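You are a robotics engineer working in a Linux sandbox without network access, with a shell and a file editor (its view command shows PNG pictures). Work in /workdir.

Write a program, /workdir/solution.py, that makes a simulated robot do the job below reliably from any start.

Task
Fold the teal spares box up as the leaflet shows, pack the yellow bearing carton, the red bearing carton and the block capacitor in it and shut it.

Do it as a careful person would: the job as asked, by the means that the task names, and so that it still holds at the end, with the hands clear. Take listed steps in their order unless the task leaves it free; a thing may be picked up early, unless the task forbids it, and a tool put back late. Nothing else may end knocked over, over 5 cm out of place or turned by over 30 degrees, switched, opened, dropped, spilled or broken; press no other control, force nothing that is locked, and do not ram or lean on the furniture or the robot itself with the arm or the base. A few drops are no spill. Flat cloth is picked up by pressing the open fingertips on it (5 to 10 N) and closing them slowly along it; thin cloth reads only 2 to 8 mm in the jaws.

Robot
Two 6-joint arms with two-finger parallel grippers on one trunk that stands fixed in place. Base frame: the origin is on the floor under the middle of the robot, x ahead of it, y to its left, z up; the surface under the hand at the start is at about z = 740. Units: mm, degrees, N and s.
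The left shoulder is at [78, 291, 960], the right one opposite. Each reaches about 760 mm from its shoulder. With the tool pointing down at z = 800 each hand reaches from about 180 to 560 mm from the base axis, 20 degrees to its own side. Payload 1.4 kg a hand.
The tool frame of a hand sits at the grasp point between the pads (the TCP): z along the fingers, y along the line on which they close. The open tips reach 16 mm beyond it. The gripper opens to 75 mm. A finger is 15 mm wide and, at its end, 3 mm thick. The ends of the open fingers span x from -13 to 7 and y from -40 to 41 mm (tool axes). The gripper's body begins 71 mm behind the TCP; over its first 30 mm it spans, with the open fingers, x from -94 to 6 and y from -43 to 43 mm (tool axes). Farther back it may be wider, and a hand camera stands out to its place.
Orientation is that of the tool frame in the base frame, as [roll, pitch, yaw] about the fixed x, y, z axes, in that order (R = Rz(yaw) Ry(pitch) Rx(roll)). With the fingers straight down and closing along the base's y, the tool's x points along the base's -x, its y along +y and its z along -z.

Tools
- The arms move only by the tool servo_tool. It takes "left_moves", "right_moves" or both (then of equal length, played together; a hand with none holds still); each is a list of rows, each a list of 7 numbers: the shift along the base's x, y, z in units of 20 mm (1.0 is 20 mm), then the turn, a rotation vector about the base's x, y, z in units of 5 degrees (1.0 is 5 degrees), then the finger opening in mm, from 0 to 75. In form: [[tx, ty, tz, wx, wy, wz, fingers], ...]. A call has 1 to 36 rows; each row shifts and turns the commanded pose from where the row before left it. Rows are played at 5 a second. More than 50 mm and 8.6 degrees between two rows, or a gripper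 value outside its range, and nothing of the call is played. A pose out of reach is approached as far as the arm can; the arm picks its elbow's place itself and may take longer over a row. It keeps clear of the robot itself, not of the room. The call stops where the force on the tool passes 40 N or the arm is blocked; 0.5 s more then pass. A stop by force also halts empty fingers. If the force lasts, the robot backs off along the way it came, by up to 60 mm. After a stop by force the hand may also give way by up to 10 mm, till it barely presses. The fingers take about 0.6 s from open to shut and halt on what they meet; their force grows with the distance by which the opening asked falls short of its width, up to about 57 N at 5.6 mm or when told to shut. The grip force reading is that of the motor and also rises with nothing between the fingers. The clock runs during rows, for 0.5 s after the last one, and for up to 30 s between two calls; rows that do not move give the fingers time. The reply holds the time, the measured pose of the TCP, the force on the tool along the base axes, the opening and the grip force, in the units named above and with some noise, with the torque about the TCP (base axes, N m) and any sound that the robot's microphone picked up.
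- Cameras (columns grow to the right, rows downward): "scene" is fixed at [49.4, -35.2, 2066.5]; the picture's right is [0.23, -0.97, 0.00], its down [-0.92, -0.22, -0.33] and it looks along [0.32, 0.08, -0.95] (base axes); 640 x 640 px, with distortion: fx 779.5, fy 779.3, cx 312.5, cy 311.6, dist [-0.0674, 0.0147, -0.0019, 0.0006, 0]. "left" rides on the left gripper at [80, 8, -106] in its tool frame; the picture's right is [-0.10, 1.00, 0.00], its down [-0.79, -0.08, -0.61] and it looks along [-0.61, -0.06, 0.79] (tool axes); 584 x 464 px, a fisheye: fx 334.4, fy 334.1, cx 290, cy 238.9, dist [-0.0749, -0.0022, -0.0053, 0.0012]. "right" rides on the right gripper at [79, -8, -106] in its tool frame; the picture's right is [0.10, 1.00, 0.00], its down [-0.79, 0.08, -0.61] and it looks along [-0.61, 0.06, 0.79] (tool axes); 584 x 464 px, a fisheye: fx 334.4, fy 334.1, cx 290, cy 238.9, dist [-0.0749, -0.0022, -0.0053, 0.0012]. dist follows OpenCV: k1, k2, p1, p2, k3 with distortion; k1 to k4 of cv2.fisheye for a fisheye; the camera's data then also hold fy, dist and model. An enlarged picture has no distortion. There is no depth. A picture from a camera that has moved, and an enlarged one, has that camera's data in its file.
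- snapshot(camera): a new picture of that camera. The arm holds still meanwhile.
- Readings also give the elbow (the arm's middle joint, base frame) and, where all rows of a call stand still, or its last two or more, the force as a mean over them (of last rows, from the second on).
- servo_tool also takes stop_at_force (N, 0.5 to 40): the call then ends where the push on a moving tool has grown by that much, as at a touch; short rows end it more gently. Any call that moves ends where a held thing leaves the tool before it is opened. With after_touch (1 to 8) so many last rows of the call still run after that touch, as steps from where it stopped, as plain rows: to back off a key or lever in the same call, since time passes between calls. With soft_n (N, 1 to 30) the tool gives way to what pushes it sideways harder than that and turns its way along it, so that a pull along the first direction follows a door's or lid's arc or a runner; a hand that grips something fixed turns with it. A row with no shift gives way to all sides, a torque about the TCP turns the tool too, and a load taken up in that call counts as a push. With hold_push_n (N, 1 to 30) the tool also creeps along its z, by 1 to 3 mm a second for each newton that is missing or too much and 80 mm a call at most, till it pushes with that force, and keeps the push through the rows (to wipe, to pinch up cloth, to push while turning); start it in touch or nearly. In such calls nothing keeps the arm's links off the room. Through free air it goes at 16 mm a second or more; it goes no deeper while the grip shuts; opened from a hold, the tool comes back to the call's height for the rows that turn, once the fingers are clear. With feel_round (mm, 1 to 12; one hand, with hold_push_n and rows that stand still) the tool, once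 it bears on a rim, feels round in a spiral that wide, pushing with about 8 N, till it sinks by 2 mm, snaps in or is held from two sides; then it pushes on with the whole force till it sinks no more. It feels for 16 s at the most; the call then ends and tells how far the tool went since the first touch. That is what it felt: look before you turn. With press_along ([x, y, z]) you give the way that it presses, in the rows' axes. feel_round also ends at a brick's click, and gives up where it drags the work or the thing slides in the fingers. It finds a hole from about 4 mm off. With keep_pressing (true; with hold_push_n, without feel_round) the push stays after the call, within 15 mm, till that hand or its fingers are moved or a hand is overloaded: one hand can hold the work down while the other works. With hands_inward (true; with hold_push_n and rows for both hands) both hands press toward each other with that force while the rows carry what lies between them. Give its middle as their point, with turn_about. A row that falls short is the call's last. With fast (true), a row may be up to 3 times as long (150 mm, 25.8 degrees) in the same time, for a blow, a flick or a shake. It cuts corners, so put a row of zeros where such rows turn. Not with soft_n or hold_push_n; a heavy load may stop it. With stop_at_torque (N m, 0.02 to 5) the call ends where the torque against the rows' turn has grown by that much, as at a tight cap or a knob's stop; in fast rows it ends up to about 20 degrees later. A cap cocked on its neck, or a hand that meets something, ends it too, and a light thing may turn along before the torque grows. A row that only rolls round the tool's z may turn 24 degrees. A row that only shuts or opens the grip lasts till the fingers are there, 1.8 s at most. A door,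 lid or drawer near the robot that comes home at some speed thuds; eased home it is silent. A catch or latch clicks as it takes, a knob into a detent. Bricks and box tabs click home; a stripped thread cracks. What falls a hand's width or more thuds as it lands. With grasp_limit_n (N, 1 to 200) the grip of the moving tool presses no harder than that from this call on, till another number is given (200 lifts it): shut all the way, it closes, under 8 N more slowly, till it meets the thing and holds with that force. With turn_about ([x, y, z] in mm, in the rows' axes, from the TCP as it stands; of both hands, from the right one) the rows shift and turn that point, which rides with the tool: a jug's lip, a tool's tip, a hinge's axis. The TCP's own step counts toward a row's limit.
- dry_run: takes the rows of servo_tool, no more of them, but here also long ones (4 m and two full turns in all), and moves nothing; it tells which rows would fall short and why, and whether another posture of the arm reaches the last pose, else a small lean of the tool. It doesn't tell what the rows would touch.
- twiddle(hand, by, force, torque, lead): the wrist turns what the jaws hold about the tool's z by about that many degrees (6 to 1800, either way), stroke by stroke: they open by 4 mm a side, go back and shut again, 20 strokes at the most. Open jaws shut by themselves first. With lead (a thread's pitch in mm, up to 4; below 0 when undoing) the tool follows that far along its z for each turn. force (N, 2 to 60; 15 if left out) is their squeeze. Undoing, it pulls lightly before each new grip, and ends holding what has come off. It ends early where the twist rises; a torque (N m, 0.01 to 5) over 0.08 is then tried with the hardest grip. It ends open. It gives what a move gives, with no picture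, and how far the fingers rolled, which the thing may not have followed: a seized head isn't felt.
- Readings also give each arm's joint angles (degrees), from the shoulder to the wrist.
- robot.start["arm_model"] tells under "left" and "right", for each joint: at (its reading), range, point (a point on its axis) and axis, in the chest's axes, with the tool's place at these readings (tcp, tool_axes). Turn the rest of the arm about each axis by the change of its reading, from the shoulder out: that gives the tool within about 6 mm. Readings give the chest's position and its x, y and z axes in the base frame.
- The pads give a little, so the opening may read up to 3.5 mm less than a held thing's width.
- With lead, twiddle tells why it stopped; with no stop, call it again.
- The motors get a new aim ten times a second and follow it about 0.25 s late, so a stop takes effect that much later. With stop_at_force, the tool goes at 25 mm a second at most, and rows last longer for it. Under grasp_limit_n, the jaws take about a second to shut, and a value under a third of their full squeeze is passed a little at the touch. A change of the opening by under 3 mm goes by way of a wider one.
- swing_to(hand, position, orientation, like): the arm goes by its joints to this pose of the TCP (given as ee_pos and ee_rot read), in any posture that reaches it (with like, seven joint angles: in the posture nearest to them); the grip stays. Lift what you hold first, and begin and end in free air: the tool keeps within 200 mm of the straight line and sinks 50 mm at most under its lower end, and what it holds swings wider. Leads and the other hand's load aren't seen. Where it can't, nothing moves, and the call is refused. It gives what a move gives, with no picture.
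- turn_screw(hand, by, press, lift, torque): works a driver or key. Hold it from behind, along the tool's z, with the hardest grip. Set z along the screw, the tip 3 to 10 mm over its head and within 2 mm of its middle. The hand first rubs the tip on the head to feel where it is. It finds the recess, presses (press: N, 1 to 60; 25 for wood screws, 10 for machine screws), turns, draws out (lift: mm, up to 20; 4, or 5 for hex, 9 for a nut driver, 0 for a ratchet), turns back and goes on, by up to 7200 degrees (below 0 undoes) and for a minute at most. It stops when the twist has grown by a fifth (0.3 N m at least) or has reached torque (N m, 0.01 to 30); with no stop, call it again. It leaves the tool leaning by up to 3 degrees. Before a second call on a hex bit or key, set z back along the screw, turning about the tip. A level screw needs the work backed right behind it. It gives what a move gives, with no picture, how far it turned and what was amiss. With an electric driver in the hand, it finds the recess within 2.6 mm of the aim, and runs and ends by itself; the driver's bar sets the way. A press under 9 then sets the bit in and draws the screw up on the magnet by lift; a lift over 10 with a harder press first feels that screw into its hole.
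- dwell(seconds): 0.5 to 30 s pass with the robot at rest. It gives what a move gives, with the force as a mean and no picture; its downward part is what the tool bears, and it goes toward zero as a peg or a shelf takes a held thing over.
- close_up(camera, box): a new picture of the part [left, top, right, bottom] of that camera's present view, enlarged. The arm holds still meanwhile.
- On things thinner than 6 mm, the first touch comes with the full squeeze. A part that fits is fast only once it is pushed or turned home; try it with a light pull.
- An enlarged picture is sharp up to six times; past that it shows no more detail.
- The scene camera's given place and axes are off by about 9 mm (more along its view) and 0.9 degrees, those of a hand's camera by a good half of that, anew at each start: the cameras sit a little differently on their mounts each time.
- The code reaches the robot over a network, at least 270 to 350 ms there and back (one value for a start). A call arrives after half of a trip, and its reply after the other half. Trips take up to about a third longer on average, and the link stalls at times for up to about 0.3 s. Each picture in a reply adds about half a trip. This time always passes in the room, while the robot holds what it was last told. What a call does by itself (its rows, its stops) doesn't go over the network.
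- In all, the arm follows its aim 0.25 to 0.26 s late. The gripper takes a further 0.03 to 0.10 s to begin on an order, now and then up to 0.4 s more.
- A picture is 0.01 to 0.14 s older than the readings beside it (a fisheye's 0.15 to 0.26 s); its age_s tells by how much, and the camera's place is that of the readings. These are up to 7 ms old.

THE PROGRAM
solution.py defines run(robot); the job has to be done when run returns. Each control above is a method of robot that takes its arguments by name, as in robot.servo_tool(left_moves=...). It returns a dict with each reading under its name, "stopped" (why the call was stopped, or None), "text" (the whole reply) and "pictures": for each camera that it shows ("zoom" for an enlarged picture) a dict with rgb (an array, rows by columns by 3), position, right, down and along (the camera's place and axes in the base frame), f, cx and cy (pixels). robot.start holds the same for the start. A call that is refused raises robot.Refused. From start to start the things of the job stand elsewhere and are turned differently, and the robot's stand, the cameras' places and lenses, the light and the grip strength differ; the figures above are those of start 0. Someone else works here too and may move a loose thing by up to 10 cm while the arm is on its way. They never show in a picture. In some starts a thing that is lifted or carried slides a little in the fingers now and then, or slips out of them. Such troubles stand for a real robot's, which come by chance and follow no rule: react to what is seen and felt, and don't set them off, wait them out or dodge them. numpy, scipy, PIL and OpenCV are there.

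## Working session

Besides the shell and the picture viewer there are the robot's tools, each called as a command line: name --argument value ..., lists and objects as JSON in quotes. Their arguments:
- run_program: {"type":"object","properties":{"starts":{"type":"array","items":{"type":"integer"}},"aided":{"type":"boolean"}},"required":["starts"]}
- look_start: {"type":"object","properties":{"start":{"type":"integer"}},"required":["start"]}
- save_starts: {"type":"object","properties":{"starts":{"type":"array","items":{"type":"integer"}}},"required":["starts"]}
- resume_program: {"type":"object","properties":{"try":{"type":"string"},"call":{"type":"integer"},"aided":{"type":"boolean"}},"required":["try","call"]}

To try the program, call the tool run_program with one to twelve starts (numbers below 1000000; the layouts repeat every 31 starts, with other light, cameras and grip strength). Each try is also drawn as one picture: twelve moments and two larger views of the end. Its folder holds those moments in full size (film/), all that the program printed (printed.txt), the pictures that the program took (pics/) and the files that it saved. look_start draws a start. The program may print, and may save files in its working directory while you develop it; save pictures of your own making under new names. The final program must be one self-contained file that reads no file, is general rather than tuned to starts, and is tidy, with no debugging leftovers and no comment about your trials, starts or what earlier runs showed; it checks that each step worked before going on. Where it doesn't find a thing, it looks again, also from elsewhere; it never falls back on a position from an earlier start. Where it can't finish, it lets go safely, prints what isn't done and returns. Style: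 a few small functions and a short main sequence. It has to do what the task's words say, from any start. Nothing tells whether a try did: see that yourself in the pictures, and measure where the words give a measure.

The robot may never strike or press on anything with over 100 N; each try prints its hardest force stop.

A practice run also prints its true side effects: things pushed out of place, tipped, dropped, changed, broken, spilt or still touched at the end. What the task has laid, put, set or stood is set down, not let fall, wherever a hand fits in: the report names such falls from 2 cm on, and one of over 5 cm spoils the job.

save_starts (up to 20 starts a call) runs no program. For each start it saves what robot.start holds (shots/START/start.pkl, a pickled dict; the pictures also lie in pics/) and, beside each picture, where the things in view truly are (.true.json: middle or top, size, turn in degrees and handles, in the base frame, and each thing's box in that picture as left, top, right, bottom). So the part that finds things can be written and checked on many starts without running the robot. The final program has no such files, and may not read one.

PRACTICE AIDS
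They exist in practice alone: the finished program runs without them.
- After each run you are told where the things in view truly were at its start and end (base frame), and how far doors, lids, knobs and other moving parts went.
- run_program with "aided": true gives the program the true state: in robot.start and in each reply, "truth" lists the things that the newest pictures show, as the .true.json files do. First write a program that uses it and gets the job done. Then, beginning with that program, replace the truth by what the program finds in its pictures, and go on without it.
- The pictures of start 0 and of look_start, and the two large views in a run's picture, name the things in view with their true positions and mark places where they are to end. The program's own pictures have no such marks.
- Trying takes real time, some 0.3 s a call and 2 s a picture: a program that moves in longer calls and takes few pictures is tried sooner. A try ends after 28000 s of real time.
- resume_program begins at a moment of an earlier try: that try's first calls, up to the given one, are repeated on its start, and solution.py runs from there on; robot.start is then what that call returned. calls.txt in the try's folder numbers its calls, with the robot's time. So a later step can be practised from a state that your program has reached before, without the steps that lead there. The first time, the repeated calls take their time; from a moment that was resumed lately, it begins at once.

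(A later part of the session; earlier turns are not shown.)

```bash
cd /workdir && cat src/c_cell.py
```

```text
# ---------------------------------------------------------------- moving and looking

CRUISE = TABLE + 85
HOMES = {"left": Way(aim((330, 290, CRUISE + 60), 180), OPEN), "right": Way(aim((330, -290, CRUISE + 60), 180), OPEN)}


def other_hand(hand):
    return HANDS[hand == "left"]


def leaflet_gap(points, free=0.0):
    """How far points are from the corner of the table where the leaflet stands; up to x = free it is known not to."""
    return np.maximum(max(free, 570) + 0.3 * (points[..., 2] - TABLE) - points[..., 0], -30 - points[..., 1])


def comfort(hand, poses, free=0.0):
    """How far, in about mm, an arm stays from its joints' limits, the trunk, the wall and the leaflet at each pose."""
    points = balls(hand, solve(hand, np.asarray(poses)))
    gaps = np.min([np.maximum(points[..., 0] - 165, points[..., 2] - 885), 550 - points[..., 1], leaflet_gap(points, free)], 0)
    return np.minimum(2 * joint_margins(hand, poses), (gaps - BALLS[:, 4]).min(-1))


def route(hand, start, end, height):
    """Way points from one free pose to another, above a height where they lie apart."""
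    if np.linalg.norm((end.pose - start.pose)[:2, 3]) < 12 and np.linalg.norm(turn_between(start.pose, end.pose)) < 12:
        return line(start, end, 25)
    first, last = (shift(UP * max(height - way.pose[2, 3], 0)) @ way.pose for way in (start, end))
    joints = solve(hand, np.array([first, last]), 17)
    count = int(max(np.linalg.norm((last - first)[:3, 3]) / 40, np.linalg.norm(np.ptp(joints, axis=0)[3:]) / 8)) + 1
    ways = [Way(first, start.width)]
    for share in np.arange(1, count + 1) / count:
        pose = chain(hand, joints[0] + share * (joints[1] - joints[0]))[6]
        pose[:3, 3] = blend(first, last, share)[:3, 3]
        ways.append(Way(pose, end.width))
    return line(start, ways[0], 25) + ways[1:] + line(ways[-1], end, 20)


def side_by_side(routes):
    """The way points of the hands as pairs; a hand that is done waits."""
    length = max(map(len, routes.values()))
    return [{hand: ways[min(step, len(ways) - 1)] for hand, ways in routes.items()} for step in range(length)]


class Cell:
    """The robot and what it knows of the box."""

    def __init__(self, robot):
        self.robot = robot
        self.arms = {hand: Arm(hand, robot.start) for hand in HANDS}
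        self.box = Tracker(self.arms)
        self.cruise = CRUISE
        self.holder = None
        self.items = {}
        self.clicks = 0

    def play(self, routes, grip=200):
        """Play the hands' way points together."""
        rows = {hand: [] for hand in routes}
        for ways in side_by_side(routes):
            parts = {hand: self.arms[hand].rows(way) for hand, way in ways.items()}
            for hand, part in parts.items():
                rows[hand] += part + [[0] * 6 + part[0][6:]] * (max(map(len, parts.values())) - len(part))
        for first in range(0, max(map(len, rows.values())), 36):
            moves = {hand + "_moves": part[first:first + 36] for hand, part in rows.items()}
            reply = self.robot.servo_tool(**moves, grasp_limit_n=grip)
            for arm in self.arms.values():
                arm.read(reply)
            self.robot.played(self, routes, first + 36 >= max(map(len, rows.values())))  #dbg
            self.clicks += reply["text"].count("click")
            if reply["stopped"]:
                for arm in self.arms.values():
                    arm.restart()
                raise Trouble("a move was stopped: " + reply["stopped"])
            for hand in routes:
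                if f"{hand} hand out of reach" in reply["text"]:
                    self.arms[hand].adrift = True
                    raise Trouble(f"the {hand} hand could not get where it should")

    def move(self, plans, step=6.0, wait=0, grip=200):
        """Move hands in step through way points, by so many mm a row; a holding hand leans against the other's push."""
        if self.holder and self.holder not in plans:
            hold, (ways,) = self.arms[self.holder].way, plans.values()
            plans = {**plans, self.holder: [hold._replace(push=np.r_[-way.push[:2] / 2, hold.push[2:]]) for way in ways]}
        routes = {hand: [self.arms[hand].way] for hand in plans}
        for goals in side_by_side(plans):
            count = max(steps_between(routes[hand][-1], goal, step) for hand, goal in goals.items())
            for hand, goal in goals.items():
                routes[hand] += between(routes[hand][-1], goal, count)
        self.play({hand: ways[1:] + ways[-1:] * wait for hand, ways in routes.items()}, grip)

    def settle(self, arm):
        """In free air, make the robot's command a known one again by naming it outright."""
        arm.restart()
        angles = Rotation.from_matrix(arm.command[:3, :3]).as_euler("xyz", degrees=True)
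        arm.read(self.robot.swing_to(hand=arm.name, position=arm.command[:3, 3].tolist(), orientation=angles.tolist()))
        arm.adrift = False

    def room(self, stages):
        """The routes for stages of goals, and how near the arms come to each other on them."""
        now = {hand: arm.way for hand, arm in self.arms.items()}
        plans, passed = [], []
        for goals in stages:
            plans.append({hand: route(hand, now[hand], goal, self.cruise) for hand, goal in goals.items()})
            for ways in side_by_side(plans[-1]):
                now.update(ways)
                passed.append([solve(hand, now[hand].pose) for hand in HANDS])
        return clearance(*np.moveaxis(passed, 1, 0)).min(), plans

    def travel(self, grip=200, **goals):
        """Take free hands to poses in free air, together or in turn, as keeps the arms apart."""
        for hand in goals:
            if self.arms[hand].adrift:
                self.settle(self.arms[hand])
        turns = [{hand: goal} for hand, goal in goals.items()]
        choices = [[goals], turns, turns[::-1]]
        if len(goals) == 2:
            choices += [[{hand: HOMES[hand]}] + order for hand, order in zip(goals, (turns[::-1], turns))]
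        options = []
        for stages in choices:
            options.append(self.room(stages))
            if options[-1][0] > 22:
                break
        for routes in max(options, key=lambda option: option[0])[1]:
            self.play({hand: ways + ways[-1:] for hand, ways in routes.items()}, grip)

    def send(self, hand, goal):
        """Take one hand to a pose and the other out of its way."""
        self.travel(**{hand: goal, other_hand(hand): HOMES[other_hand(hand)]})

    def way(self, pose, width, force=(0, 0, 0), finger=0.0):
        """A way point from a pose and force in the box frame, both meant for a point so far along the jaws."""
        frame = self.box.frame
        pose, force = frame @ pose, frame[:3, :3] @ force
        return Way(pose @ shift([0, -finger, 0]), width, np.r_[force, np.cross(pose[:3, 1] * finger, force)])

    def picture(self, camera):
        return View(self.robot.snapshot(camera=camera)["pictures"][camera])

    def look(self, hand, scans=()):
        """Bring the box's shape up to date from a hand's camera; scans are creases with the angles to try."""
        arm, view = self.arms[hand], self.picture(hand)
        for name, angles in scans:
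            self.box.scan(arm, view, name, angles)
        self.robot.looking(self, hand, view)  #dbg
        if not self.box.update(arm, view):
            self.robot.looked(self, hand, view, "lost")  #dbg
            before = self.box.shape[:3].copy()
            self.box.expect_place(search_box([(view, self.box.eye(arm, view))], self.box.shape, np.arange(-60, 61, 3))[1])
            if not self.box.update(arm, view, (30, 20, 10, 5, 3, 3)):
                self.box.expect_place(before)
                self.robot.looked(self, hand, view, "lost again")  #dbg
                raise Trouble("the box does not show as expected")
        self.robot.looked(self, hand, view, "")  #dbg
        return view


def raised(way, height):
    return Way(shift(UP * height) @ way.pose, way.width)


def press_down(cell, goals):
    """Lower hands gently on to what lies under them and build up their push."""
    cell.move({hand: [raised(way, 9)] for hand, way in goals.items()}, step=16)
    cell.move({hand: [raised(way, 0), way._replace(push=way.push / 6), way] for hand, way in goals.items()}, step=3.5)


def let_go(cell, hands, height):
    """Ease the hands' push off where they stand, and lift them."""
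    plans, cell.holder = {}, None
    for hand in hands:
        arm = cell.arms[hand]
        eased = raised(arm.way, 0)
        eased.pose[:2, 3] = arm.pose[:2, 3]
        plans[hand] = [eased, raised(eased, 6), raised(eased, height)]
    cell.move(plans, step=18)


def withdraw(cell):
    """Let go of whatever the hands touch, and lift them straight up."""
    cell.holder = None
    plans = {}
    for hand, arm in cell.arms.items():
        eased = Way(arm.pose, min(arm.width + 16, OPEN))
        plans[hand] = [eased, eased, eased, raised(eased, max(cell.cruise - eased.pose[2, 3], 0))]
    cell.move(plans, step=10)


def sweep(cell, hand, ways, stride):
    """Lead a hand along an arc, a stride ahead of where it has got to, and push harder when it falls behind."""
    last, done, effort = len(ways) - 1, 0, 1.0
    for _ in range(last // stride + 12):
        target = min(done + stride, last)
        middle = ways[(done + target + 1) // 2]
        push = middle.push * min(effort, 22 / np.linalg.norm(middle.push[:3]))
        cell.move({hand: [middle._replace(push=push), ways[target]._replace(push=push)]}, step=9)
        done = np.argmin([np.linalg.norm((way.pose - cell.arms[hand].pose)[:3, 3]) for way in ways])
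        cell.robot.say("   sweep", target, done, effort)  #dbg
        if done > target + 70:
            raise Trouble("a finger slipped off a panel")
        if done >= last - 3 or (done >= last - 7 and effort > 1.15):
            return
        effort = np.clip(effort + (target - done - 1) / (3 * stride), 0.8, 2.6)
    raise Trouble("a panel would not bend far enough")


def find_box(cell):
    """Find the flat blank, and learn each camera's place on its hand from the fingers seen against it."""
    views = [(View(picture), camera_pose(picture)) for picture in cell.robot.start["pictures"].values()]
    cell.box.expect_place(search_box(views, cell.box.shape, np.arange(-180, 180, 4))[1])
    for hand, arm in cell.arms.items():
        for spot in ((0, 0), (-30, 0), (30, 0), (0, 25), (0, -25)):
            point = carry(cell.box.frame, (*spot, 55))
            reach = point - SHOULDERS[hand]
            pose = aim(point, np.degrees(np.arctan2(-reach[1], -reach[0])), np.interp(np.hypot(*reach[:2]), [420, 600], [0, 28]))
            cell.send(hand, Way(pose, OPEN))
            zoom = cell.robot.close_up(camera=hand, box=[130, 95, 460, 390])["pictures"]["zoom"]
            mount = fit_mount(zoom, np.linalg.inv(arm.read_pose) @ camera_pose(zoom))
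            if mount is not None:
                break
        else:
            raise Trouble("the fingers were not seen against the blank")
        arm.mount = mount
        cell.robot.say("mount", hand, mount[:3, 3], spot)  #dbg
        view = cell.picture(hand)
        place = search_box([(view, cell.box.eye(arm, view))], cell.box.shape, np.arange(-12, 13, 3))[1]
        if not cell.box.update(arm, view, (30, 20, 10, 5, 3, 3), place):
            cell.look(hand)
        cell.robot.looked(cell, hand, view, "first")  #dbg


# ---------------------------------------------------------------- sliding the blank

PRESS_SPOTS = [(0, 0), (-45, 0), (-150, 0), (-150, 45), (-150, -45), (95, 0), (170, 0), (225, 0),
               (0, 100), (0, -100), (-95, 100), (-95, -100), (92, 100), (92, -100)]
TABLE_NEAR = 280


def slide_path(start, goal):
    goal = np.r_[goal[:2], start[2] + wrap(goal[2] - start[2])]
    return np.linspace(start, goal, int(np.linalg.norm((goal - start) * [1, 1, 2.6]) / 10) + 2)


def pressing(hand, points):
    """Poses of a hand that presses on these points, leaning toward its shoulder where they are far."""
    reach = points - SHOULDERS[hand]
    leans = np.interp(np.hypot(reach[:, 0], reach[:, 1]), [400, 520], [0, 14])
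    return np.array([aim(point, 180, 0, lean, np.degrees(np.arctan2(-y, -x)))
                     for point, lean, (x, y, _) in zip(points, leans, reach)])


def plan_stroke(box, path):
    """The pair of spots on flat panels by which two hands can take the blank farthest along a path."""
    frames = np.array([on_table(place) for place in path])
    rim = rim_in_space(panel_poses(box.shape), UP)[0]
    standing = rim[rim[:, 2] > TABLE + 15]
    spots = [spot for spot in np.c_[PRESS_SPOTS, np.full(len(PRESS_SPOTS), CARD)]
             if np.linalg.norm((standing - carry(box.frame, spot))[:, :2], axis=1).min(initial=99) > 58]
    tracks = [frames[:, :3, :3] @ spot + frames[:, :3, 3] for spot in spots]
    poses = {hand: np.array([pressing(hand, track) for track in tracks]) for hand in HANDS}
    joints = {hand: solve(hand, poses[hand]) for hand in HANDS}
    usable = {hand: (joint_margins(hand, poses[hand]) > 10) & (np.array(tracks)[..., 0] > TABLE_NEAR) for hand in HANDS}
    best = (0, 0, None, None)
    for left, right in np.ndindex(len(spots), len(spots)):
        span = np.linalg.norm(spots[left] - spots[right])
        if span > 165 and usable["left"][left, 0] and usable["right"][right, 0]:
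            good = usable["left"][left] & usable["right"][right] & (clearance(joints["left"][left], joints["right"][right]) > 24)
            merit = min(span, 300) - abs(spots[left][1]) - abs(spots[right][1])
            best = max(best, (np.argmin(np.r_[good, False]), merit, left, right), key=lambda choice: choice[:2])
    if best[0] < 2:
        raise Trouble("the blank cannot be reached with both hands")
    return best[0], dict(zip(HANDS, (spots[best[2]], spots[best[3]])))


def slide(cell, goal, force=14.0):
    """Bring the blank to a place by pressing on it with both hands."""
    for _ in range(14):
        start = cell.box.shape[:3].copy()
        if np.linalg.norm(start[:2] - goal[:2]) < 14 and abs(wrap(start[2] - goal[2])) < 5:
            return
        beyond = goal + [0, 0, np.clip(0.6 * wrap(goal[2] - start[2]), -14, 14)]
        count, spots = plan_stroke(cell.box, slide_path(start, beyond))
        cell.travel(**{hand: Way(shift(UP * 40) @ pressing(hand, carry(cell.box.frame, [spot]))[0], 0)
                       for hand, spot in spots.items()})
        for hand in HANDS:
            cell.look(hand)
        if np.linalg.norm(cell.box.shape[:2] - start[:2]) > 25:
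            continue
        path = slide_path(cell.box.shape[:3], beyond)[:count + 1]
        landing, stroke = {}, {}
        for hand, spot in spots.items():
            track = np.array([carry(on_table(place), spot) for place in path])
            poses, ahead = pressing(hand, track), np.gradient(track, axis=0)
            pushes = force * (0.62 * ahead / np.linalg.norm(ahead, axis=1)[:, None] - UP)
            landing[hand] = Way(poses[0], 0, np.r_[-force * UP, 0, 0, 0])
            stroke[hand] = [Way(pose, 0, np.r_[push, 0, 0, 0]) for pose, push in zip(poses, pushes)]
            stroke[hand] += stroke[hand][-1:] + [landing[hand]._replace(pose=poses[-1])]
        press_down(cell, landing)
        cell.play(stroke)
        let_go(cell, HANDS, 40)
        cell.box.expect_place(path[-1])
        cell.look("left")
    raise Trouble("the blank could not be slid to its place")
```

```bash
cd /workdir && cat src/d_fold.py
```

```text
# ---------------------------------------------------------------- folding

def crease_moment(angle):
    """N mm for each mm of a crease's length, while it is bent for the first time."""
    return np.interp(angle, [0, 10, 28, 60, 90, 180], [0, 1.1, 2.05, 1.65, 1.3, 1.15])


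def along_and_normal(angle):
    return heading(angle)[:2], heading(angle + 90)[:2]


class Section:
    """A hand that works across one crease, in the upright plane through a point of it."""

    def __init__(self, cell, name, hand, camera, pitch=0):
        self.cell, self.name, self.hand = cell, name, hand
        panel = PANELS[name]
        self.camera, self.pitch, self.out = panel.out + camera, pitch, panel.out
        self.hinge = np.array([*panel.hinge, 6.3 * abs(np.sin(np.radians(pitch)))])
        self.outer = np.sign(aim((0, 0, 0), self.camera)[:3, 1] @ heading(self.out))
        outline = np.array(panel.outline) - panel.hinge
        self.length = 46.5 if name == "inner wall" else (outline @ heading(self.out)[:2]).max()
        self.span = np.ptp(outline @ heading(self.out + 90)[:2])

    def finger(self, side, spot, lean, width, force=(0, 0), opening=None):
        """The way point with the outer (1) or inner (-1) finger's end at a spot (outward, up), leaning outward."""
        plane = np.stack([heading(self.out), UP], 1)
        pose = aim(self.hinge + plane @ spot, self.camera, self.pitch, lean, self.out)
        return self.cell.way(pose, width if opening is None else opening, plane @ force, side * self.outer * width / 2)

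    def poker(self, spot, force=(0, 0)):
        """The way point with the shut fingers' end at a spot."""
        return self.finger(0, spot, 4, 0, force)

    def pushing(self, angle, share=1.0):
        """The way point that bends the panel at an angle: on its edge up to upright, then on its back."""
        along, normal = along_and_normal(angle)
        on_back = np.interp(angle, [75, 100], [0, 1])
        radius = self.length - 11 * on_back
        spot = CARD / 2 * ([0, 1] - normal) + radius * along + (1 - on_back) * np.array([3.5, -5]) - 2.5 * on_back * normal
        dip = np.interp(angle, [8, 20, 30, 60, 100, 180], [-8, 0, 6, 10, 14, 85])
        force = crease_moment(max(angle, 22)) * self.span / radius / np.sin(np.radians(max(angle, 22) - dip))
        return self.poker(spot, -share * force * heading(dip)[:2])

    def move(self, ways, **how):
        self.cell.move({self.hand: ways}, **how)


def nip(cell, *job, lean=18):
    """Press the blank down with one finger and lift a panel's edge with the other, till it stays a little raised."""
    work = Section(cell, *job)
    width = min(work.length + 27, OPEN)
    level = np.degrees(CARD / width)
    cell.send(work.hand, work.finger(-1, (-22, 62), level, width))
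    cell.look(work.hand)
    landing = work.finger(-1, (-22, CARD), level, width)._replace(push=np.r_[-18 * UP, 0, 0, 0])
    press_down(cell, {work.hand: landing})
    felt = cell.arms[work.hand].pose @ np.linalg.inv(landing.pose)
    cell.robot.say("   felt", (cell.arms[work.hand].pose - landing.pose)[:3, 3], np.linalg.inv(cell.box.frame)[:3, :3] @ turn_between(landing.pose, cell.arms[work.hand].pose))  #dbg

    def pinching(angle, force, opening, both=0.0):
        way = work.finger(-1, (-22, CARD), angle, work.length + 21.5 + angle / 9, force, opening)
        return Way(felt @ way.pose @ turn([0, min(angle + 18, 0) * 0.6, 0]), opening, way.push - np.r_[both * UP, 0, 0, 0])

    work.move([landing._replace(pose=felt @ landing.pose, push=pinching(level, (0, -18), 0, 5).push)])
    work.move([pinching(level, (-1, -18), 0, 5)], wait=4, grip=8)
    work.move([pinching(level, (-4, -20), 0, 5)] + [pinching(angle, (-6, -25), 0) for angle in np.arange(-4, -lean - 1, -7)], grip=15)
    work.move([pinching(-lean, (0, -force), OPEN) for force in (15, 5, 1)]
              + [work.finger(-1, (-22, 55), -8, work.length + 20, opening=OPEN)], step=13)
    cell.box.expect_angle(work.name, 11, 3)


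def holding(cell, hold, force=0.0):
    spot, *posture = hold
    return cell.way(aim((*spot, CARD), *posture), 0, (0, 0, -force))


def take_hold(cell, hand, start, hold, force):
    """Bring one hand to the start of its work, and hold the blank down with the other."""
    other = other_hand(hand)
    cell.travel(**{hand: start, other: raised(holding(cell, hold), 62)})
    cell.look(other)
    press_down(cell, {other: holding(cell, hold, force)})
    cell.holder = other
    cell.look(hand)


def raise_flap(cell, job, hold, goal, seconds=0, force=7.5):
    """Push a raised edge toward its crease till the panel stands, then bend it far over so that it stays up."""
    work = Section(cell, *job)
    take_hold(cell, work.hand, work.poker((work.length + 11, 62)), hold, 20)
    press_down(cell, {work.hand: work.poker((work.length + 11, 0), (0, -2))})
    work.move([work.poker((work.length + 3, 0.5), (-force, -1.5)) for force in (0.5, 3, 6)]
              + [work.pushing(angle) for angle in (8, 8, 12, 16, 20)], step=3)
    sweep(cell, work.hand, [work.pushing(angle) for angle in np.r_[20:70, 70:goal + 1:1.5]], 11)
    work.move([work.pushing(goal, force / np.linalg.norm(work.pushing(goal).push[:3]))], wait=5 * seconds)
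    work.move([work.pushing(angle, 0.3) for angle in np.linspace(goal, 100, 6)]
              + [work.pushing(100, 0), work.poker((22, 40)), work.poker((25, 70))], step=11)
    cell.box.expect_angle(work.name, 0.2 * goal + 56 + seconds / 3, 5)
    for name, panel in PANELS.items():
        if panel.parent == work.name:
            cell.box.expect_angle(name, -5, 5)
    let_go(cell, [cell.holder], 62)


def turn_ear(cell, name, hand, flip, hold, start=30, goal=156, seconds=6):
    """Clamp an ear from above and turn it in, far past square."""
    panel = PANELS[name]
    sense = -np.sign(panel.hinge[0] * panel.hinge[1])
    corner = np.array([panel.hinge[0], 76.5 * np.sign(panel.hinge[1]), 0])

    def clamping(angle, width, rise=0.0):
        toward = panel.out + sense * angle
        return cell.way(aim(corner + 43 * heading(toward) + (30 + rise) * UP, toward + flip), width)

    def astride(rise):
        flat = corner + 43 * heading(panel.out) + (0, 38 * np.sign(panel.hinge[1]), CARD / 2)
        ear = carry(panel_poses(cell.box.shape)[NAMES.index(name)], flat)
        way = clamping(start, 54, rise)
        across = way.pose[:3, 1]
        return way._replace(pose=shift(across * (across @ (ear - way.pose[:3, 3]))) @ way.pose)

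    take_hold(cell, hand, astride(45), hold, 10)
    cell.move({hand: [astride(22), astride(0)]}, step=9, wait=1)
    cell.move({hand: [clamping(start, 0)]}, wait=3, grip=30)
    cell.move({hand: [clamping(angle, 0, 1.5) for angle in np.linspace(start, goal, 24)]}, wait=5 * seconds, grip=30)
    cell.robot.say("ear max")  #dbg
    cell.move({hand: [clamping(angle, 0) for angle in np.linspace(goal, 88, 10)]}, grip=30)
    cell.move({hand: [clamping(88, 30), clamping(88, 30), clamping(88, 30, 45)]}, step=14)
    cell.box.expect_angle(name, 85)
    let_go(cell, [cell.holder], 62)


def drag(cell, goal):
    """Clamp a standing side from above and take the box by it to a place."""
    def ease(work):
        held = np.linalg.inv(cell.box.frame) @ work.finger(0, (0, 26), 0, 0).pose
        poses = [on_table(place) @ held for place in slide_path(cell.box.shape[:3], goal)]
        return min(comfort(work.hand, poses).min(), 45) - abs(work.pitch) / 4

    work = max((Section(cell, f"{side} side", hand, camera, pitch) for side in HANDS if cell.box.angle(f"{side} side") > 60
                for hand in HANDS for camera in (90, -90) for pitch in (-20, 0, 20)), key=ease)
    cell.robot.say("drag", work.name, work.hand, work.camera - work.out, work.pitch, ease(work))  #dbg
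    cell.send(work.hand, work.finger(0, (0, 75), 0, 50))
    cell.look(work.hand)
    work.move([work.finger(0, (0, 60), 0, 50), work.finger(0, (0, 26), 0, 50)], step=12)
    work.move([work.finger(0, (0, 26), 0, 0)], wait=4, grip=45)
    held = np.linalg.inv(cell.box.frame) @ cell.arms[work.hand].way.pose
    path = slide_path(cell.box.shape[:3], goal)
    work.move([Way(on_table(place) @ held, 0) for place in path], step=14, wait=1, grip=45)
    cell.box.expect_place(path[-1])
    work.move([work.finger(0, (0, height), 0, 40) for height in (26, 26, 26, 75)], step=14)
    cell.look(work.hand)


def lifting(work, side, length, angle, lean, width, under):
    """The way point at which a leaning finger carries the end of a row of panels up about the first crease."""
    along, normal = along_and_normal(angle)
    spot = length * along + CARD / 2 * ([0, 1] - normal) - under * heading(90 - lean)[:2] + [3.5 * (side < 1), 0]
    force = crease_moment(0.75 * max(angle, 8)) * work.span / length
    return work.finger(side, spot, lean, width, force * normal - np.interp(angle, [0, 20, 50], [4, 3.5, 0]) * along)


def get_under(work, side, length, lean, width):
    press_down(work.cell, {work.hand: work.finger(side, (length + 10, 0.5), lean, width, (0, -2.5))})
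    work.move([work.finger(side, (length + 3.5 * (side < 1) - 1, 1), lean, width, force) for force in ((-1, -2), (-3.5, -1))], step=3)


def rolling(work, angle):
    """The way point at which the inner finger rolls the inner wall over the top of the front wall."""
    along, normal = along_and_normal(90 + angle)
    spot = (-3.4, 49.5) + np.interp(angle, [50, 100], [24, 33]) * along - 4.8 * normal
    force = np.interp(angle, [0, 20, 45, 100, 150], [3, 6, 9.5, 6.5, 6]) * (normal - 0.2 * along)
    return work.finger(-1, spot, np.interp(angle, [90, 150], [20, -4]), np.interp(angle, [90, 150], [45, 34]), force)


def fold_front(cell, job, hold):
    """Push the strip up and over the ears with the inner finger, then squeeze the two walls together."""
    work = Section(cell, *job)
    take_hold(cell, work.hand, work.finger(-1, (111, 62), 24, 0), hold, 22)
    get_under(work, -1, 101.5, 24, 0)
    sweep(cell, work.hand, [lifting(work, -1, 100, angle, np.interp(angle, [40, 80], [24, 20]), np.interp(angle, [45, 85], [0, 45]),
                                     np.interp(angle, [4, 60, 90], [6, 14, 25])) for angle in range(4, 91)], 12)
    sweep(cell, work.hand, [rolling(work, angle) for angle in range(0, 151)], 18)
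    work.move([work.finger(-1, (-19, 20), -14, 30, (3, -5))], wait=1)
    work.move([work.finger(0, (-1, 22), -14, 0, (0, -4))], wait=6, grip=35)
    work.move([work.finger(0, (1, 22), -22, 0, (0, -7))], wait=3, grip=20)
    work.move([work.finger(0, (-1, height), -14, 40) for height in (22, 22, 22, 75)], step=14)
    let_go(cell, [cell.holder], 62)
    for name in ("front wall", "wall top", "inner wall", "left side", "right side", "left front ear", "right front ear"):
        cell.box.expect_angle(name, 90, 1)


def on_lid(wall, lid, far, under=0.0):
    """A spot so far along the lid and so far under its middle plane, with the back wall and the lid at these angles."""
    along, normal = along_and_normal(wall + lid)
    return (0, CARD / 2) + 48.2 * heading(wall)[:2] + far * along + under * normal


def raise_lid(work):
    """Clamp the flap and swing the lid and the back wall up by it, till they stay raised."""
    def clamping(angle, width, rise=0.0, pull=0.0):
        along, normal = along_and_normal(angle)
        lean = 18 - angle
        return work.finger(0, on_lid(angle, 0, 137, 14) + rise * heading(90 - lean)[:2], lean, width, pull * (normal + 0.7 * along))

    work.move([clamping(0, 44, 45), clamping(0, 44)], step=10)
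    work.move([clamping(0, 0)], wait=3, grip=40)
    work.move([clamping(angle, 0, 0, 1.5) for angle in range(3, 40, 3)], step=10, wait=15, grip=40)
    work.move([clamping(angle, 0) for angle in np.linspace(39, 15, 8)], step=12, grip=40)
    work.move([clamping(15, 44), clamping(15, 44), clamping(15, 44, 45)], step=12)


def crease_lid(cell, job, hold):
    """With the front wall clamped, fold the back wall up and the lid over; then let both spring back."""
    work, clamp = Section(cell, *job), Section(cell, "front wall", *hold)

    def closing(wall, lid, force=1.5):
        along, normal = along_and_normal(wall + lid)
        return work.finger(1, on_lid(wall, lid, 112, -3), 30, 70, force * (normal - 0.2 * along))

    cell.travel(**{work.hand: work.finger(0, (203, 70), 18, 44), clamp.hand: clamp.finger(0, (-3.4, 75), 0, 36)})
    cell.look(clamp.hand)
    clamp.move([clamp.finger(0, (-3.4, 22), 0, 36)], step=10)
    clamp.move([clamp.finger(0, (-3.4, 22), 0, 0, (0, -4))], wait=3)
    cell.holder = clamp.hand
    cell.look(work.hand)
    raise_lid(work)
    work.move([work.finger(1, spot, 30, 70) for spot in ((235, 95), (192, 15))], step=14)
    sweep(cell, work.hand, [lifting(work, 1, 181, angle, 30, 70, 20) for angle in range(9, 91)], 10)
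    work.move([closing(90, lid) for lid in range(0, 26, 5)], step=8)
    cell.holder = None
    cell.robot.film()  #dbg
    clamp.move([clamp.finger(0, (-3.4, 22), 0, 26)] * 3 + [clamp.finger(0, (4, 56), 10, 26), clamp.finger(0, (110, 62), 10, 0)], step=14)
    work.move([closing(90, lid) for lid in range(30, 71, 5)], step=7, wait=10)
    work.move([closing(wall, lid, 0) for wall, lid in ((90, 60), (88, 50), (75, 42), (60, 36), (45, 30), (30, 25))], step=12)
    cell.box.expect_angle("back wall", 52, 6)
    cell.box.expect_angle("lid", 38, 6)


def steer(cell, goals, bias):
    """Take both hands to way points under load, adding what they fall short by to their bias."""
    for _ in range(3):
        cell.move({hand: [way._replace(pose=shift(bias[hand]) @ way.pose)] for hand, way in goals.items()}, step=4)
        misses = {hand: (way.pose - cell.arms[hand].pose)[:3, 3] for hand, way in goals.items()}
        cell.robot.say("   steer", *[misses[hand] @ cell.box.frame[:3, :3] for hand in goals])  #dbg
        if np.abs(list(misses.values())).max() < 1.5:
            return
        for hand, miss in misses.items():
            bias[hand] += miss


def tuck_flap(cell, job, tuck):
    """Hold the lid nearly shut from behind, bend the flap in front just enough to go inside, and press the lid home."""
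    back, front = Section(cell, "back wall", *job), Section(cell, "back wall", *tuck)

    def holding_lid(wall, lid, lean, force=3.2, prop=0.0):
        way = back.finger(-1, on_lid(wall, lid, 62, -2), lean, 67, force * along_and_normal(wall + lid)[1], opening=65)
        return way._replace(push=way.push + back.finger(1, (0, 0), lean, 65, (-prop, 0)).push)

    def tucking(lid, flap, share=1.0, off=1.4):
        along, normal = along_and_normal(85 + lid + flap)
        force = share * np.interp(flap, [58, 98], [0, 6.5]) * normal
        return {front.hand: front.finger(1, on_lid(85, lid, 133) + 23 * along - off * normal, -25, 6, force, opening=0),
                back.hand: holding_lid(85, lid, 102 - lid, prop=force[0])}

    cell.travel(**{back.hand: holding_lid(35, 25, 29, 0), front.hand: front.finger(0, (-215, 115), -25, 0)})
    back.move([holding_lid(wall, lid, 29, force) for wall, lid, force in
               ((50, 36, 0), (65, 42, 0.7), (78, 48, 1.5), (88, 55, 2.3), (90, 62, 3), (87, 70, 3.2))], step=7, wait=2)
    cell.box.expect_angle("back wall", 88, 3)
    cell.box.expect_angle("lid", 69, 4)
    cell.robot.film()  #dbg
    front.move([tucking(73, 50, off=16)[front.hand]], step=14, wait=1)
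    cell.look(front.hand)
    bias = {hand: np.zeros(3) for hand in HANDS}
    steer(cell, tucking(73, 50), bias)
    for flap in (65, 80):
        steer(cell, tucking(73, flap), bias)
    for flap in (92, 98, 104, 110):
        steer(cell, tucking(73, flap), bias)
        goals = tucking(82, flap)
        cell.move({hand: [way._replace(pose=shift(bias[hand]) @ way.pose)] for hand, way in goals.items()}, step=4, wait=2)
        cell.robot.say("   high", (cell.arms[front.hand].pose - goals[front.hand].pose)[2, 3])  #dbg
        if (cell.arms[front.hand].pose - goals[front.hand].pose)[2, 3] < 6:
            break
    cell.robot.film()  #dbg
    cell.move({hand: [way] for hand, way in tucking(82, 90, 0).items()}, step=3)
    front.move([front.finger(0, spot, -25, 0) for spot in ((-145, 70), (-140, 95), (-115, 85))], step=10)
    for lid, force in ((86, 0), (90, 2), (94, 3), (95, 7)):
        cell.move({front.hand: [front.finger(0, on_lid(86, lid, 118, -2.5), -25, 0, (0, -force))], back.hand: [holding_lid(86, lid, 104 - lid, 2)]}, step=4)
    cell.robot.film()  #dbg
    let_go(cell, [back.hand], 60)
    let_go(cell, [front.hand], 60)
```

```bash
cd /workdir && cat src/e_items.py; cat spy.py; cat build.py
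```

```text
# ---------------------------------------------------------------- the things to pack

# A thing's size, its place on the box's floor and a test of its colour, given as shares of the table's.
Item = namedtuple("Item", "size slot colour")
ITEMS = {
    "yellow bearing carton": Item((40, 40, 17), (-17, -30), lambda r, g, b: (b < 0.74 * r) & (g > 0.72 * r) & (r > 0.3)),
    "red bearing carton": Item((43, 43, 17), (-17, 30), lambda r, g, b: (g < 0.72 * r) & (r > 0.25)),
    "block capacitor": Item((47, 32, 20), (37, 0), lambda r, g, b: (b > 1.15 * r) & (g < 1.6 * r) & (r < 0.55))}
CUBOID = np.array(list(np.ndindex(2, 2, 2))) - [0.5, 0.5, 0]
FINE = np.stack(np.meshgrid(np.arange(150, 850, 1.5), np.arange(-580, 580, 1.5), [TABLE], indexing="ij"), -1)[:, :, 0]
# Where the left hand looks round from: x, y, height, the camera's heading and the pitch. The right one mirrors it.
LOOKOUTS = [(330, 290, 160, 180, 0), (330, 130, 160, 160, -4), (400, 370, 160, 195, 8), (450, 190, 160, 165, 20)]
PARKING = [(x, y) for x in range(300, 571, 30) for y in range(-390, 391, 30)]
ELBOW_ROOM = 62


def centroid(outline):
    moments = cv2.moments(outline)
    return np.array([moments["m10"], moments["m01"]]) / moments["m00"]


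def match_outline(blob, size, origin):
    """How well a block of a size, seen from origin, can cover a blob on the table's plane, and at what place."""
    def shadow(place):
        corners = carry(on_table(place), CUBOID * size) - origin
        return cv2.convexHull((origin + corners * (TABLE - origin[2]) / corners[:, 2:])[:, :2].astype("f4"))

    place, matches = np.r_[centroid(blob), 0], []
    for place[2] in range(0, 180, 3):
        place[:2] += centroid(blob) - centroid(shadow(place))
        common = cv2.intersectConvexConvex(blob, shadow(place))[0]
        matches.append((common / (cv2.contourArea(blob) + cv2.contourArea(shadow(place)) - common), *place))
    return max(matches)


def find_item(view, eye, item):
    """The best match (quality, x, y, heading) for a thing in a picture."""
    rgb = cv2.GaussianBlur(view.picture["rgb"].astype("f4"), (0, 0), 0.7)
    coloured = item.colour(*np.moveaxis(rgb / np.median(rgb[view.teal < -0.08], 0), -1, 0))
    pixels = project(view.picture, eye, FINE)
    mask = cv2.morphologyEx((sample(coloured * view.lit, pixels) > 0.5).astype("u1"), cv2.MORPH_CLOSE, np.ones((5, 5)))
    mask = cv2.morphologyEx(mask, cv2.MORPH_OPEN, np.ones((3, 3)))
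    blue = sample(rgb[..., 2], pixels)
    backdrop = sample((np.abs(view.teal) > 0.07) & ~coloured, pixels)
    matches = [(0, 0, 0, 0)]
    for contour in cv2.findContours(mask, cv2.RETR_LIST, cv2.CHAIN_APPROX_SIMPLE)[0]:
        hull = cv2.convexHull(contour)
        whole = (hull > 0).all() and (hull < np.subtract(mask.shape[::-1], 1)).all()
        if whole and 400 < cv2.contourArea(hull) < 3000 and min(cv2.minAreaRect(hull)[1]) > 14:
            inside = cv2.fillConvexPoly(np.zeros_like(mask), hull, 1)
            around = cv2.dilate(inside, np.ones((15, 15))) > cv2.dilate(inside, np.ones((5, 5)))
            dark, bright = np.percentile(blue[cv2.erode(inside, np.ones((7, 7))) > 0], [15, 95])
            if backdrop[around].mean() > 0.55 and mask[inside > 0].mean() > 0.55 and bright > 1.6 * dark + 10:
                matches.append(match_outline(FINE[hull[:, 0, 1], hull[:, 0, 0], :2].astype("f4"), item.size, eye[:3, 3]))
    return max(matches)


def spot_item(cell, name, hand):
    """Bring a thing's place up to date from a hand's camera; False if it does not show."""
    view = cell.picture(hand)
    quality, *place = find_item(view, cell.box.eye(cell.arms[hand], view), ITEMS[name])
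    cell.robot.say("   spot", name, hand, 100 * quality, np.array(place), cell.robot.item(name))  #dbg
    if quality > 0.7:
        cell.items[name] = np.array(place)
    return quality > 0.7


def search_item(cell, name):
    """Look round for a thing with both hands, first on the side where it was last seen."""
    on_right = cell.items.pop(name, (0, -("capacitor" in name)))[1] < 0
    for hand in HANDS[::-1] if on_right else HANDS:
        sign = 1 if hand == "left" else -1
        for x, y, height, camera, pitch in LOOKOUTS:
            cell.send(hand, Way(aim((x, sign * y, TABLE + height), sign * camera, pitch), OPEN))
            if spot_item(cell, name, hand):
                return
    raise Trouble(f"the {name} was not found")


def find_items(cell):
    views = [View(picture) for picture in cell.robot.start["pictures"].values()]
    for name, item in ITEMS.items():
        quality, *place = max(find_item(view, camera_pose(view.picture), item) for view in views)
        if quality > 0.72:
            cell.items[name] = np.array(place)
        else:
            search_item(cell, name)


def worth(margin):
    """What a margin of comfort counts: a lack of it much, plenty of it nothing more."""
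    return np.minimum(np.minimum(8 * margin - 70, margin), 30)


def gripping(point, camera, pitch):
    return aim(np.add(point, UP * (3.5 + 6.3 * np.sin(np.radians(pitch)))), camera, pitch)


def locate(cell, name, hand, grip):
    """Look for a thing from above a grip, then from higher up, where glare falls elsewhere, then everywhere."""
    for pose in (shift(UP * 62) @ grip, shift(UP * 100) @ grip @ shift([30, 30, 0])):
        cell.send(hand, Way(pose, OPEN))
        if spot_item(cell, name, hand):
            return
    search_item(cell, name)


def best_grip(cell, name, hand, pitch):
    """The merit and the pose of the best grip on a thing, for a hand at a pitch."""
    x, y, angle = cell.items[name]
    rim = rim_in_space(panel_poses(cell.box.shape), UP)[0]
    obstacles = [(point[:2], 16) for point in rim if point[2] > TABLE + 10]
    obstacles += [(place[:2], 38) for other, place in cell.items.items() if other != name]
    options = []
    for quarter in range(4):
        grip = gripping((x, y, TABLE), angle + 90 * quarter, pitch)
        fingers = carry(grip, [(-4, 38, 0), (-4, -38, 0)])[:, :2]
        room = min((np.linalg.norm(fingers - point, axis=1).min() - size for point, size in obstacles), default=0)
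        merit = worth(comfort(hand, [grip, shift(UP * 80) @ grip], x + 45).min()) + 2 * min(room, 0)
        options.append((merit + 25 * (quarter % 2) * (ITEMS[name].size[0] != ITEMS[name].size[1]), grip))
    return max(options, key=lambda option: option[0])


def pick(cell, name, hand, pitch):
    """Look at a thing from near by till it is where it was expected, then grip it."""
    for _ in range(4):
        before, grip = cell.items[name], best_grip(cell, name, hand, pitch)[1]
        locate(cell, name, hand, grip)
        merit, seen = best_grip(cell, name, hand, pitch)
        if merit < -50 and np.linalg.norm((cell.items[name] - before)[:2]) > 25:
            break
        if np.linalg.norm((seen - grip)[:3, 3]) < 18 and np.linalg.norm(turn_between(grip, seen)) < 25:
            way = Way(seen, OPEN)
            cell.move({hand: [raised(way, 50), raised(way, 26)]}, step=14)
            cell.move({hand: [way]}, wait=1)
            cell.move({hand: [way._replace(width=0)]}, wait=5, grip=30)
            if not ITEMS[name].size[1] - 7 < cell.arms[hand].width < ITEMS[name].size[0] + 3:
                break
            return
    raise Trouble(f"the {name} was not gripped")


def set_down(cell, name, hand, drop):
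    """Carry the held thing to a pose of the hand, lower it till it rests, let go and see where it lies."""
    way, width = Way(drop, 0), cell.arms[hand].width
    cell.travel(**{hand: raised(way, cell.cruise - drop[2, 3])}, grip=30)
    cell.move({hand: [raised(way, 16)]}, step=12, grip=30)
    cell.move({hand: [way, way._replace(push=np.r_[-3 * UP, 0, 0, 0])]}, step=4, wait=2, grip=30)
    cell.items[name] = np.r_[drop[:2, 3], np.degrees(np.arctan2(drop[1, 1], drop[0, 1]))]
    way = way._replace(width=width + 13)
    cell.move({hand: [way, way, way, raised(way, 25), raised(way, 62)]}, step=12)
    locate(cell, name, hand, drop)


def move_item(cell, name, drops, pitches):
    """Take a thing to the best of some drops, each a merit, a point and the camera's heading by hand."""
    options = []
    for hand in HANDS:
        for pitch in pitches:
            poses = np.array([gripping(point, cameras[hand], pitch) for _, point, cameras in drops])
            merits = worth(comfort(hand, poses)) + [merit for merit, _, _ in drops]
            options.append((merits.max() + best_grip(cell, name, hand, pitch)[0] - pitch / 6, hand, pitch, poses[merits.argmax()]))
    merit, hand, pitch, drop = max(options, key=lambda option: option[0])
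    cell.robot.say("move", name, hand, pitch, merit, drop[:3, 3])  #dbg
    pick(cell, name, hand, pitch)
    set_down(cell, name, hand, drop)


def parking_merit(cell, name, swept, point):
    """How free a point is of the blank's way and of the other things, and how well a hand reaches it."""
    room = min([np.linalg.norm(swept - point, axis=1).min()]
               + [np.linalg.norm(place[:2] - point) - 25 for other, place in cell.items.items() if other != name])
    reach = min(np.linalg.norm(shoulder[:2] - point) for shoulder in SHOULDERS.values())
    return min(room - ELBOW_ROOM, (540 - reach) / 2, 20)


def swept_by(path):
    """The points of the table that the flat blank covers along a path."""
    points = np.r_[RIM_POINTS[::2], np.pad(PRESS_SPOTS, ((0, 0), (0, 1)))]
    return np.concatenate([carry(on_table(place), points)[:, :2] for place in path[::2]])


def park(cell, name, swept):
    """Put a thing where it is out of the way and in easy reach."""
    drops = []
    for point in PARKING:
        cameras = {hand: np.degrees(np.arctan2(*(shoulder[:2] - point)[::-1])) for hand, shoulder in SHOULDERS.items()}
        merit = 2 * parking_merit(cell, name, swept, point) - np.linalg.norm(cell.items[name][:2] - point) / 15
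        drops.append((merit, (*point, TABLE), cameras))
    move_item(cell, name, drops, (0, 15, 30, 45))


def packed(cell, name):
    """Whether a thing lies in the box, clear of where the flap and the wings go."""
    corners = carry(np.linalg.inv(cell.box.frame) @ on_table(cell.items[name]), CUBOID * ITEMS[name].size)
    return -50 < corners[:, 0].min() and corners[:, 0].max() < 70 and np.abs(corners[:, 1]).max() < 68


def pack(cell, name):
    cameras = {"left": cell.box.shape[2] + 180, "right": cell.box.shape[2]}
    move_item(cell, name, [(0, carry(cell.box.frame, (*ITEMS[name].slot, CARD)), cameras)], (10, 22))
"""dev harness: logs, checkpoints"""
import sys,os,re,pickle,time,copy; sys.path.insert(0,'/workdir')
import numpy as np
from core import *
import core
np.set_printoptions(precision=1,suppress=True,linewidth=220)
def start_no(): return int(re.search(r'start(\d+)',os.getcwd()).group(1))
def short(n): return ''.join(w[0] for w in n.split()) if ' ' in n else n
def f(a,p=1): return '['+' '.join(f'{x:.{p}f}' for x in a)+']'
class Spy:
    def __init__(s,robot,n=0):
        s.r=robot; s.start=robot.start; s.n=n; s.out=open('out.txt','w'); s.last=robot.start; s.looks=[]; s.moves=[]; s.truth={}; s.t=0; s.cell=None
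    def __getattr__(s,k):
        fn=getattr(s.r,k)
        def call(**kw):
            r=fn(**kw); s.n+=1; s.last=r; s.t=r.get('time',s.t)
            for t in r.get('truth',[]): s.truth[t['name']+str(t.get('size',[''])[0] if 'carton' in t['name'] else '')]=t
            return r
        return call
    def item(s,name):
        t=[t for t in s.truth.values() if t.get('size',[0])[0]==ITEMS[name].size[0]]
        return f(np.r_[t[0]['centre'],t[0]['yaw']%180,t[0]['tilt']],0) if t else '-'
    def ang(s):
        o=''
        for t in s.last.get('truth',[]):
            if t['name']=='teal spares box': o=f"box({t['centre'][0]:.0f},{t['centre'][1]:.0f},{t['centre'][2]-741:.0f},{wrap(t['yaw']+90):.0f},t{t['tilt']}) "+o
            if 'now' in t and abs(t['now'])>1.5: o+=f"{short(t['name'][16:])}={t['now']:.0f} "
        return o
    def say(s,*a): print(f'{s.n} {s.t:.0f}s',*[f(x) if isinstance(x,np.ndarray) else f'{x:.1f}' if isinstance(x,float) else x for x in a],file=s.out,flush=True)
    def played(s,cell,routes,done):
        o=''; B=np.linalg.inv(cell.box.frame)
        for h in routes:
            a=cell.arms[h]; p=(B@a.pose)[:3,3]; o+=f" {h[0]}{f(p,0)}"+(f" e{f(p-(B@a.way.pose)[:3,3],0)}" if done else '')+f" w{a.width:.0f}"+(f" F{f(B[:3,:3]@a.way.push[:3],0)}" if a.way.push.any() else '')
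            if done: s.moves.append((s.n,h,a.joints,a.wanted,a.slack.copy(),0,a.way.push,a.adrift,s.last[h+'_ft_force']))
        snd=[l for l in s.last['text'].splitlines() if re.search('sound|click|thud|short|heard|snap|micro',l,re.I)]
        s.say('  .'+o,s.ang(),(s.last['stopped'] or '')[:150],' '.join(snd)[:200])
    def looking(s,cell,hand,view):
        a=cell.arms[hand]; s.looks.append(dict(n=s.n,hand=hand,state=cell.box.state.copy(),cover=cell.box.cover.copy(),mount=a.mount,lens=a.lens,truth=copy.deepcopy(s.truth)))
    def looked(s,cell,hand,view,tag):
        b=cell.box; s.say('look',hand[0],tag,b.last[0],b.last[1],f(b.shape[:3]),'off',f(cell.arms[hand].offsets),' '.join(f'{short(n)}={b.angle(n):.0f}' for n in NAMES[1:] if abs(b.angle(n))>2))
    def film(s,r=190,p=(0,0,20)):
        sc=s.scene; q=carry(s.cell.box.frame,p); c=project(sc,camera_pose(sc),q); k=r*sc['f']/np.linalg.norm(q-sc['position'])
        s.close_up(camera='scene',box=[int(x) for x in np.clip([c[0]-k,c[1]-k,c[0]+k,c[1]+k],0,639)]); s.say('film')
    def check(s,name):
        c=s.cell; r=c.robot; c.robot=None; pickle.dump((s.n,c,s.scene),open(f'ck_{name}.pkl','wb')); c.robot=r; s.say('=====',name); s.dump()
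    def dump(s): pickle.dump((s.looks,s.moves),open('log.pkl','wb'))
def begin(robot,ck=None):
    s=Spy(robot)
    if ck:
        s.n,cell,s.scene=pickle.load(open(ck,'rb')); cell.robot=s; cell.__dict__.setdefault('items',{}); cell.__dict__.setdefault('clicks',0); b=cell.box; b.shape=b.state[12:]
        for i,a in enumerate(cell.arms.values()): a.offsets=b.state[6*i:6*i+6]
    else: cell=Cell(s); s.scene={k:v for k,v in robot.start['pictures']['scene'].items() if k!='rgb'}
    s.cell=cell
    return s,cell
def steps(s,seq,after=None,tries=1):
    import traceback
    names=[n for n,_ in seq]; bad=0
    for n,fn in seq[names.index(after)+1 if after else 0:]:
        try: fn()
        except Trouble as e:
            s.say('TROUBLE',e); bad+=1
            try: s.film(); withdraw(s.cell)
            except Trouble as e: s.say('TROUBLE2',e); break
            if bad>tries: break
        except Exception: s.say('EXC',traceback.format_exc()[-700:]); break
        s.check(n)
    s.dump()
#!/usr/bin/env python3
"""build.py dev -> core.py (with #dbg lines); build.py final -> solution.py without them"""
import glob,sys,re
t=''.join(open(f).read() for f in sorted(glob.glob('/workdir/src/?_*.py')))
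if sys.argv[1:]==['final']:
    open('/workdir/solution.py','w').write(''.join(l for l in t.splitlines(True) if '#dbg' not in l))
open('/workdir/core.py','w').write(t)
```

resume_program --try "032_start53" --call 329 --aided true

```text
start 53: the program ran to its end; ended at 875 s after 50 calls; force stops 0; side effects: spares box flap is still touched; picture: runs/037_start53/film.png
truly, at the start (base frame, mm): teal spares box middle [483.0, 2.0, 741.0], turned -157.0 degrees; bearing carton middle [335.0, 324.0, 748.0], turned 118.0 degrees; teal spares box inside top [484.0, 0.0, 743.0], turned -157.0 degrees; bearing carton middle [542.0, 443.0, 748.0], turned -41.0 degrees; block capacitor middle [280.0, -210.0, 750.0], turned 137.0 degrees; teal spares box right side middle [391.0, -38.0, 741.0], turned to -0.0 degrees (shut 90.0, open 0.0); teal spares box right back ear middle [428.0, -125.0, 741.0], turned to 0.0 degrees (shut 90.0, open 0.0); teal spares box right front ear middle [353.0, 52.0, 741.0], turned to -0.0 degrees (shut 90.0, open 0.0); teal spares box inner wall middle [425.0, 140.0, 741.0], turned to 0.0 degrees (shut 90.0, open 0.0); teal spares box right lid wing middle [474.0, -208.0, 741.0], turned to 0.0 degrees (shut 90.0, open 0.0); teal spares box wall top middle [435.0, 115.0, 741.0], turned to -0.0 degrees (shut 90.0, open 0.0); teal spares box back wall middle [521.0, -86.0, 741.0], turned to -0.0 degrees (shut 90.0, open 0.0); teal spares box front wall middle [446.0, 90.0, 741.0], turned to -0.0 degrees (shut 90.0, open 0.0); teal spares box lid middle [556.0, -170.0, 741.0], turned to 0.0 degrees (shut 90.0, open 0.0); teal spares box left front ear middle [538.0, 131.0, 741.0], turned to -0.0 degrees (shut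 90.0, open 0.0); teal spares box left side middle [576.0, 41.0, 741.0], turned to -0.0 degrees (shut 90.0, open 0.0)
truly, at the end (base frame, mm): teal spares box middle [351.0, 138.0, 741.0], turned -174.0 degrees; bearing carton middle [320.0, 142.0, 751.0], turned 96.0 degrees; teal spares box inside top [351.0, 136.0, 743.0], turned -174.0 degrees; bearing carton middle [380.0, 146.0, 751.0], turned -174.0 degrees; block capacitor middle [356.0, 91.0, 753.0], turned 96.0 degrees; teal spares box lid middle [365.0, 7.0, 815.0], turned to 69.6 degrees (shut 90.0, open 0.0); teal spares box lid flap middle [365.0, 12.0, 891.0], turned to 67.2 degrees (shut 90.0, open 0.0); teal spares box right lid wing middle [294.0, 17.0, 821.0], turned to 96.6 degrees (shut 90.0, open 0.0); teal spares box left lid wing middle [433.0, 32.0, 821.0], turned to 94.5 degrees (shut 90.0, open 0.0); teal spares box wall top middle [343.0, 206.0, 790.0], turned to 87.4 degrees (shut 90.0, open 0.0); teal spares box back wall middle [361.0, 43.0, 746.0], turned to 9.8 degrees (shut 90.0, open 0.0); teal spares box right back ear middle [309.0, 64.0, 766.0], turned to 90.0 degrees (shut 90.0, open 0.0); teal spares box inner wall middle [343.0, 202.0, 766.0], turned to 91.7 degrees (shut 90.0, open 0.0); teal spares box left back ear middle [408.0, 76.0, 766.0], turned to 90.0 degrees (shut 90.0, open 0.0); teal spares box front wall middle [342.0, 209.0, 766.0], turned to 89.4 degrees (shut 90.0, open 0.0); teal spares box right front ear middle [296.0, 200.0, 766.0], turned to 89.6 degrees (shut 90.0, open 0.0)
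truly, parts that move: teal spares box right side turns from 90 (shut) to 0 (open) degrees: -0 at the start, -0 to 89.4 on the way, 89.3 at the end; teal spares box right back ear turns from 90 (shut) to 0 (open) degrees: 0 at the start, 0 to 90 on the way, 90 at the end; teal spares box right front ear turns from 90 (shut) to 0 (open) degrees: -0 at the start, -0 to 90.1 on the way, 89.6 at the end; teal spares box inner wall turns from 90 (shut) to 0 (open) degrees: 0 at the start, 0 to 98.8 on the way, 91.7 at the end; teal spares box right lid wing turns from 90 (shut) to 0 (open) degrees: 0 at the start, 0 to 96.7 on the way, 96.6 at the end; teal spares box wall top turns from 90 (shut) to 0 (open) degrees: -0 at the start, -0 to 87.5 on the way, 87.4 at the end; teal spares box back wall turns from 90 (shut) to 0 (open) degrees: -0 at the start, -0.1 to 90.5 on the way, 9.8 at the end; teal spares box front wall turns from 90 (shut) to 0 (open) degrees: -0 at the start, -0 to 90.5 on the way, 89.4 at the end
```

```bash
cd /workdir && cat sh.py; ./sh.py 037 0 -l | cut -c1-260; ls runs/037_start53/pics | tail -20
```

```text
#!/usr/bin/env python3
"""sh.py run_start from [to] [-l]: compact view of out.txt"""
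import sys,re
L=open(f'runs/{sys.argv[1]}/out.txt').read().splitlines(); a=[x for x in sys.argv[2:] if x[0]!='-']
def at(k): 
    if k.isdigit(): return next((i for i,l in enumerate(L) if l.split()[:1] and l.split()[0].isdigit() and int(l.split()[0])>=int(k)),len(L))
    return next((i for i,l in enumerate(L) if l.endswith('===== '+k)),len(L))
i=at(a[0]) if a else 0; j=at(a[1])+1 if len(a)>1 else len(L); prev={}; out=[]
for l in L[i:j]:
    if re.search(r'look [lr]  |film',l) and '-l' not in sys.argv: continue
    if l.startswith(' '):
        continue
    if 'sweep' in l and out: out[-1]+=' S'+'/'.join(l.split()[3:]); continue
    l=re.sub(r' \d+s +\.?','',l,count=1); l=l.replace('-0 ','0 ').replace('-0]','0]').replace(' w0','')
    if 'look' not in l:
        def same(m):
            k,v=m.group(1),m.group(2)
            if prev.get(k)==v: return ''
            prev[k]=v; return m.group(0)
        l=re.sub(r' (\w+)=(-?\d+)',same,l); l=re.sub(r' (box)(\(.*?\))',same,l)
        l=re.sub(r' ([lr])(\[[^]]*\] e\[[^]]*\])',same,l)
    out.append(re.sub(' +',' ',l)[:230])
print('\n'.join(out))
386_right.json
386_right.png
392_right.json
392_right.png
394_right.json
394_right.png
404_right.json
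404_right.png
406_left.json
406_left.png
409_right.json
409_right.png
426_zoom.json
426_zoom.png
433_zoom.json
433_zoom.png
435_left.json
435_left.png
436_zoom.json
436_zoom.pngTraceback (most recent call last):
  File "/workdir/./sh.py", line 4, in <module>
    L=open(f'runs/{sys.argv[1]}/out.txt').read().splitlines(); a=[x for x in sys.argv[2:] if x[0]!='-']
      ~~~~^^^^^^^^^^^^^^^^^^^^^^^^^^^^^^^
FileNotFoundError: [Errno 2] No such file or directory: 'runs/037/out.txt'
```

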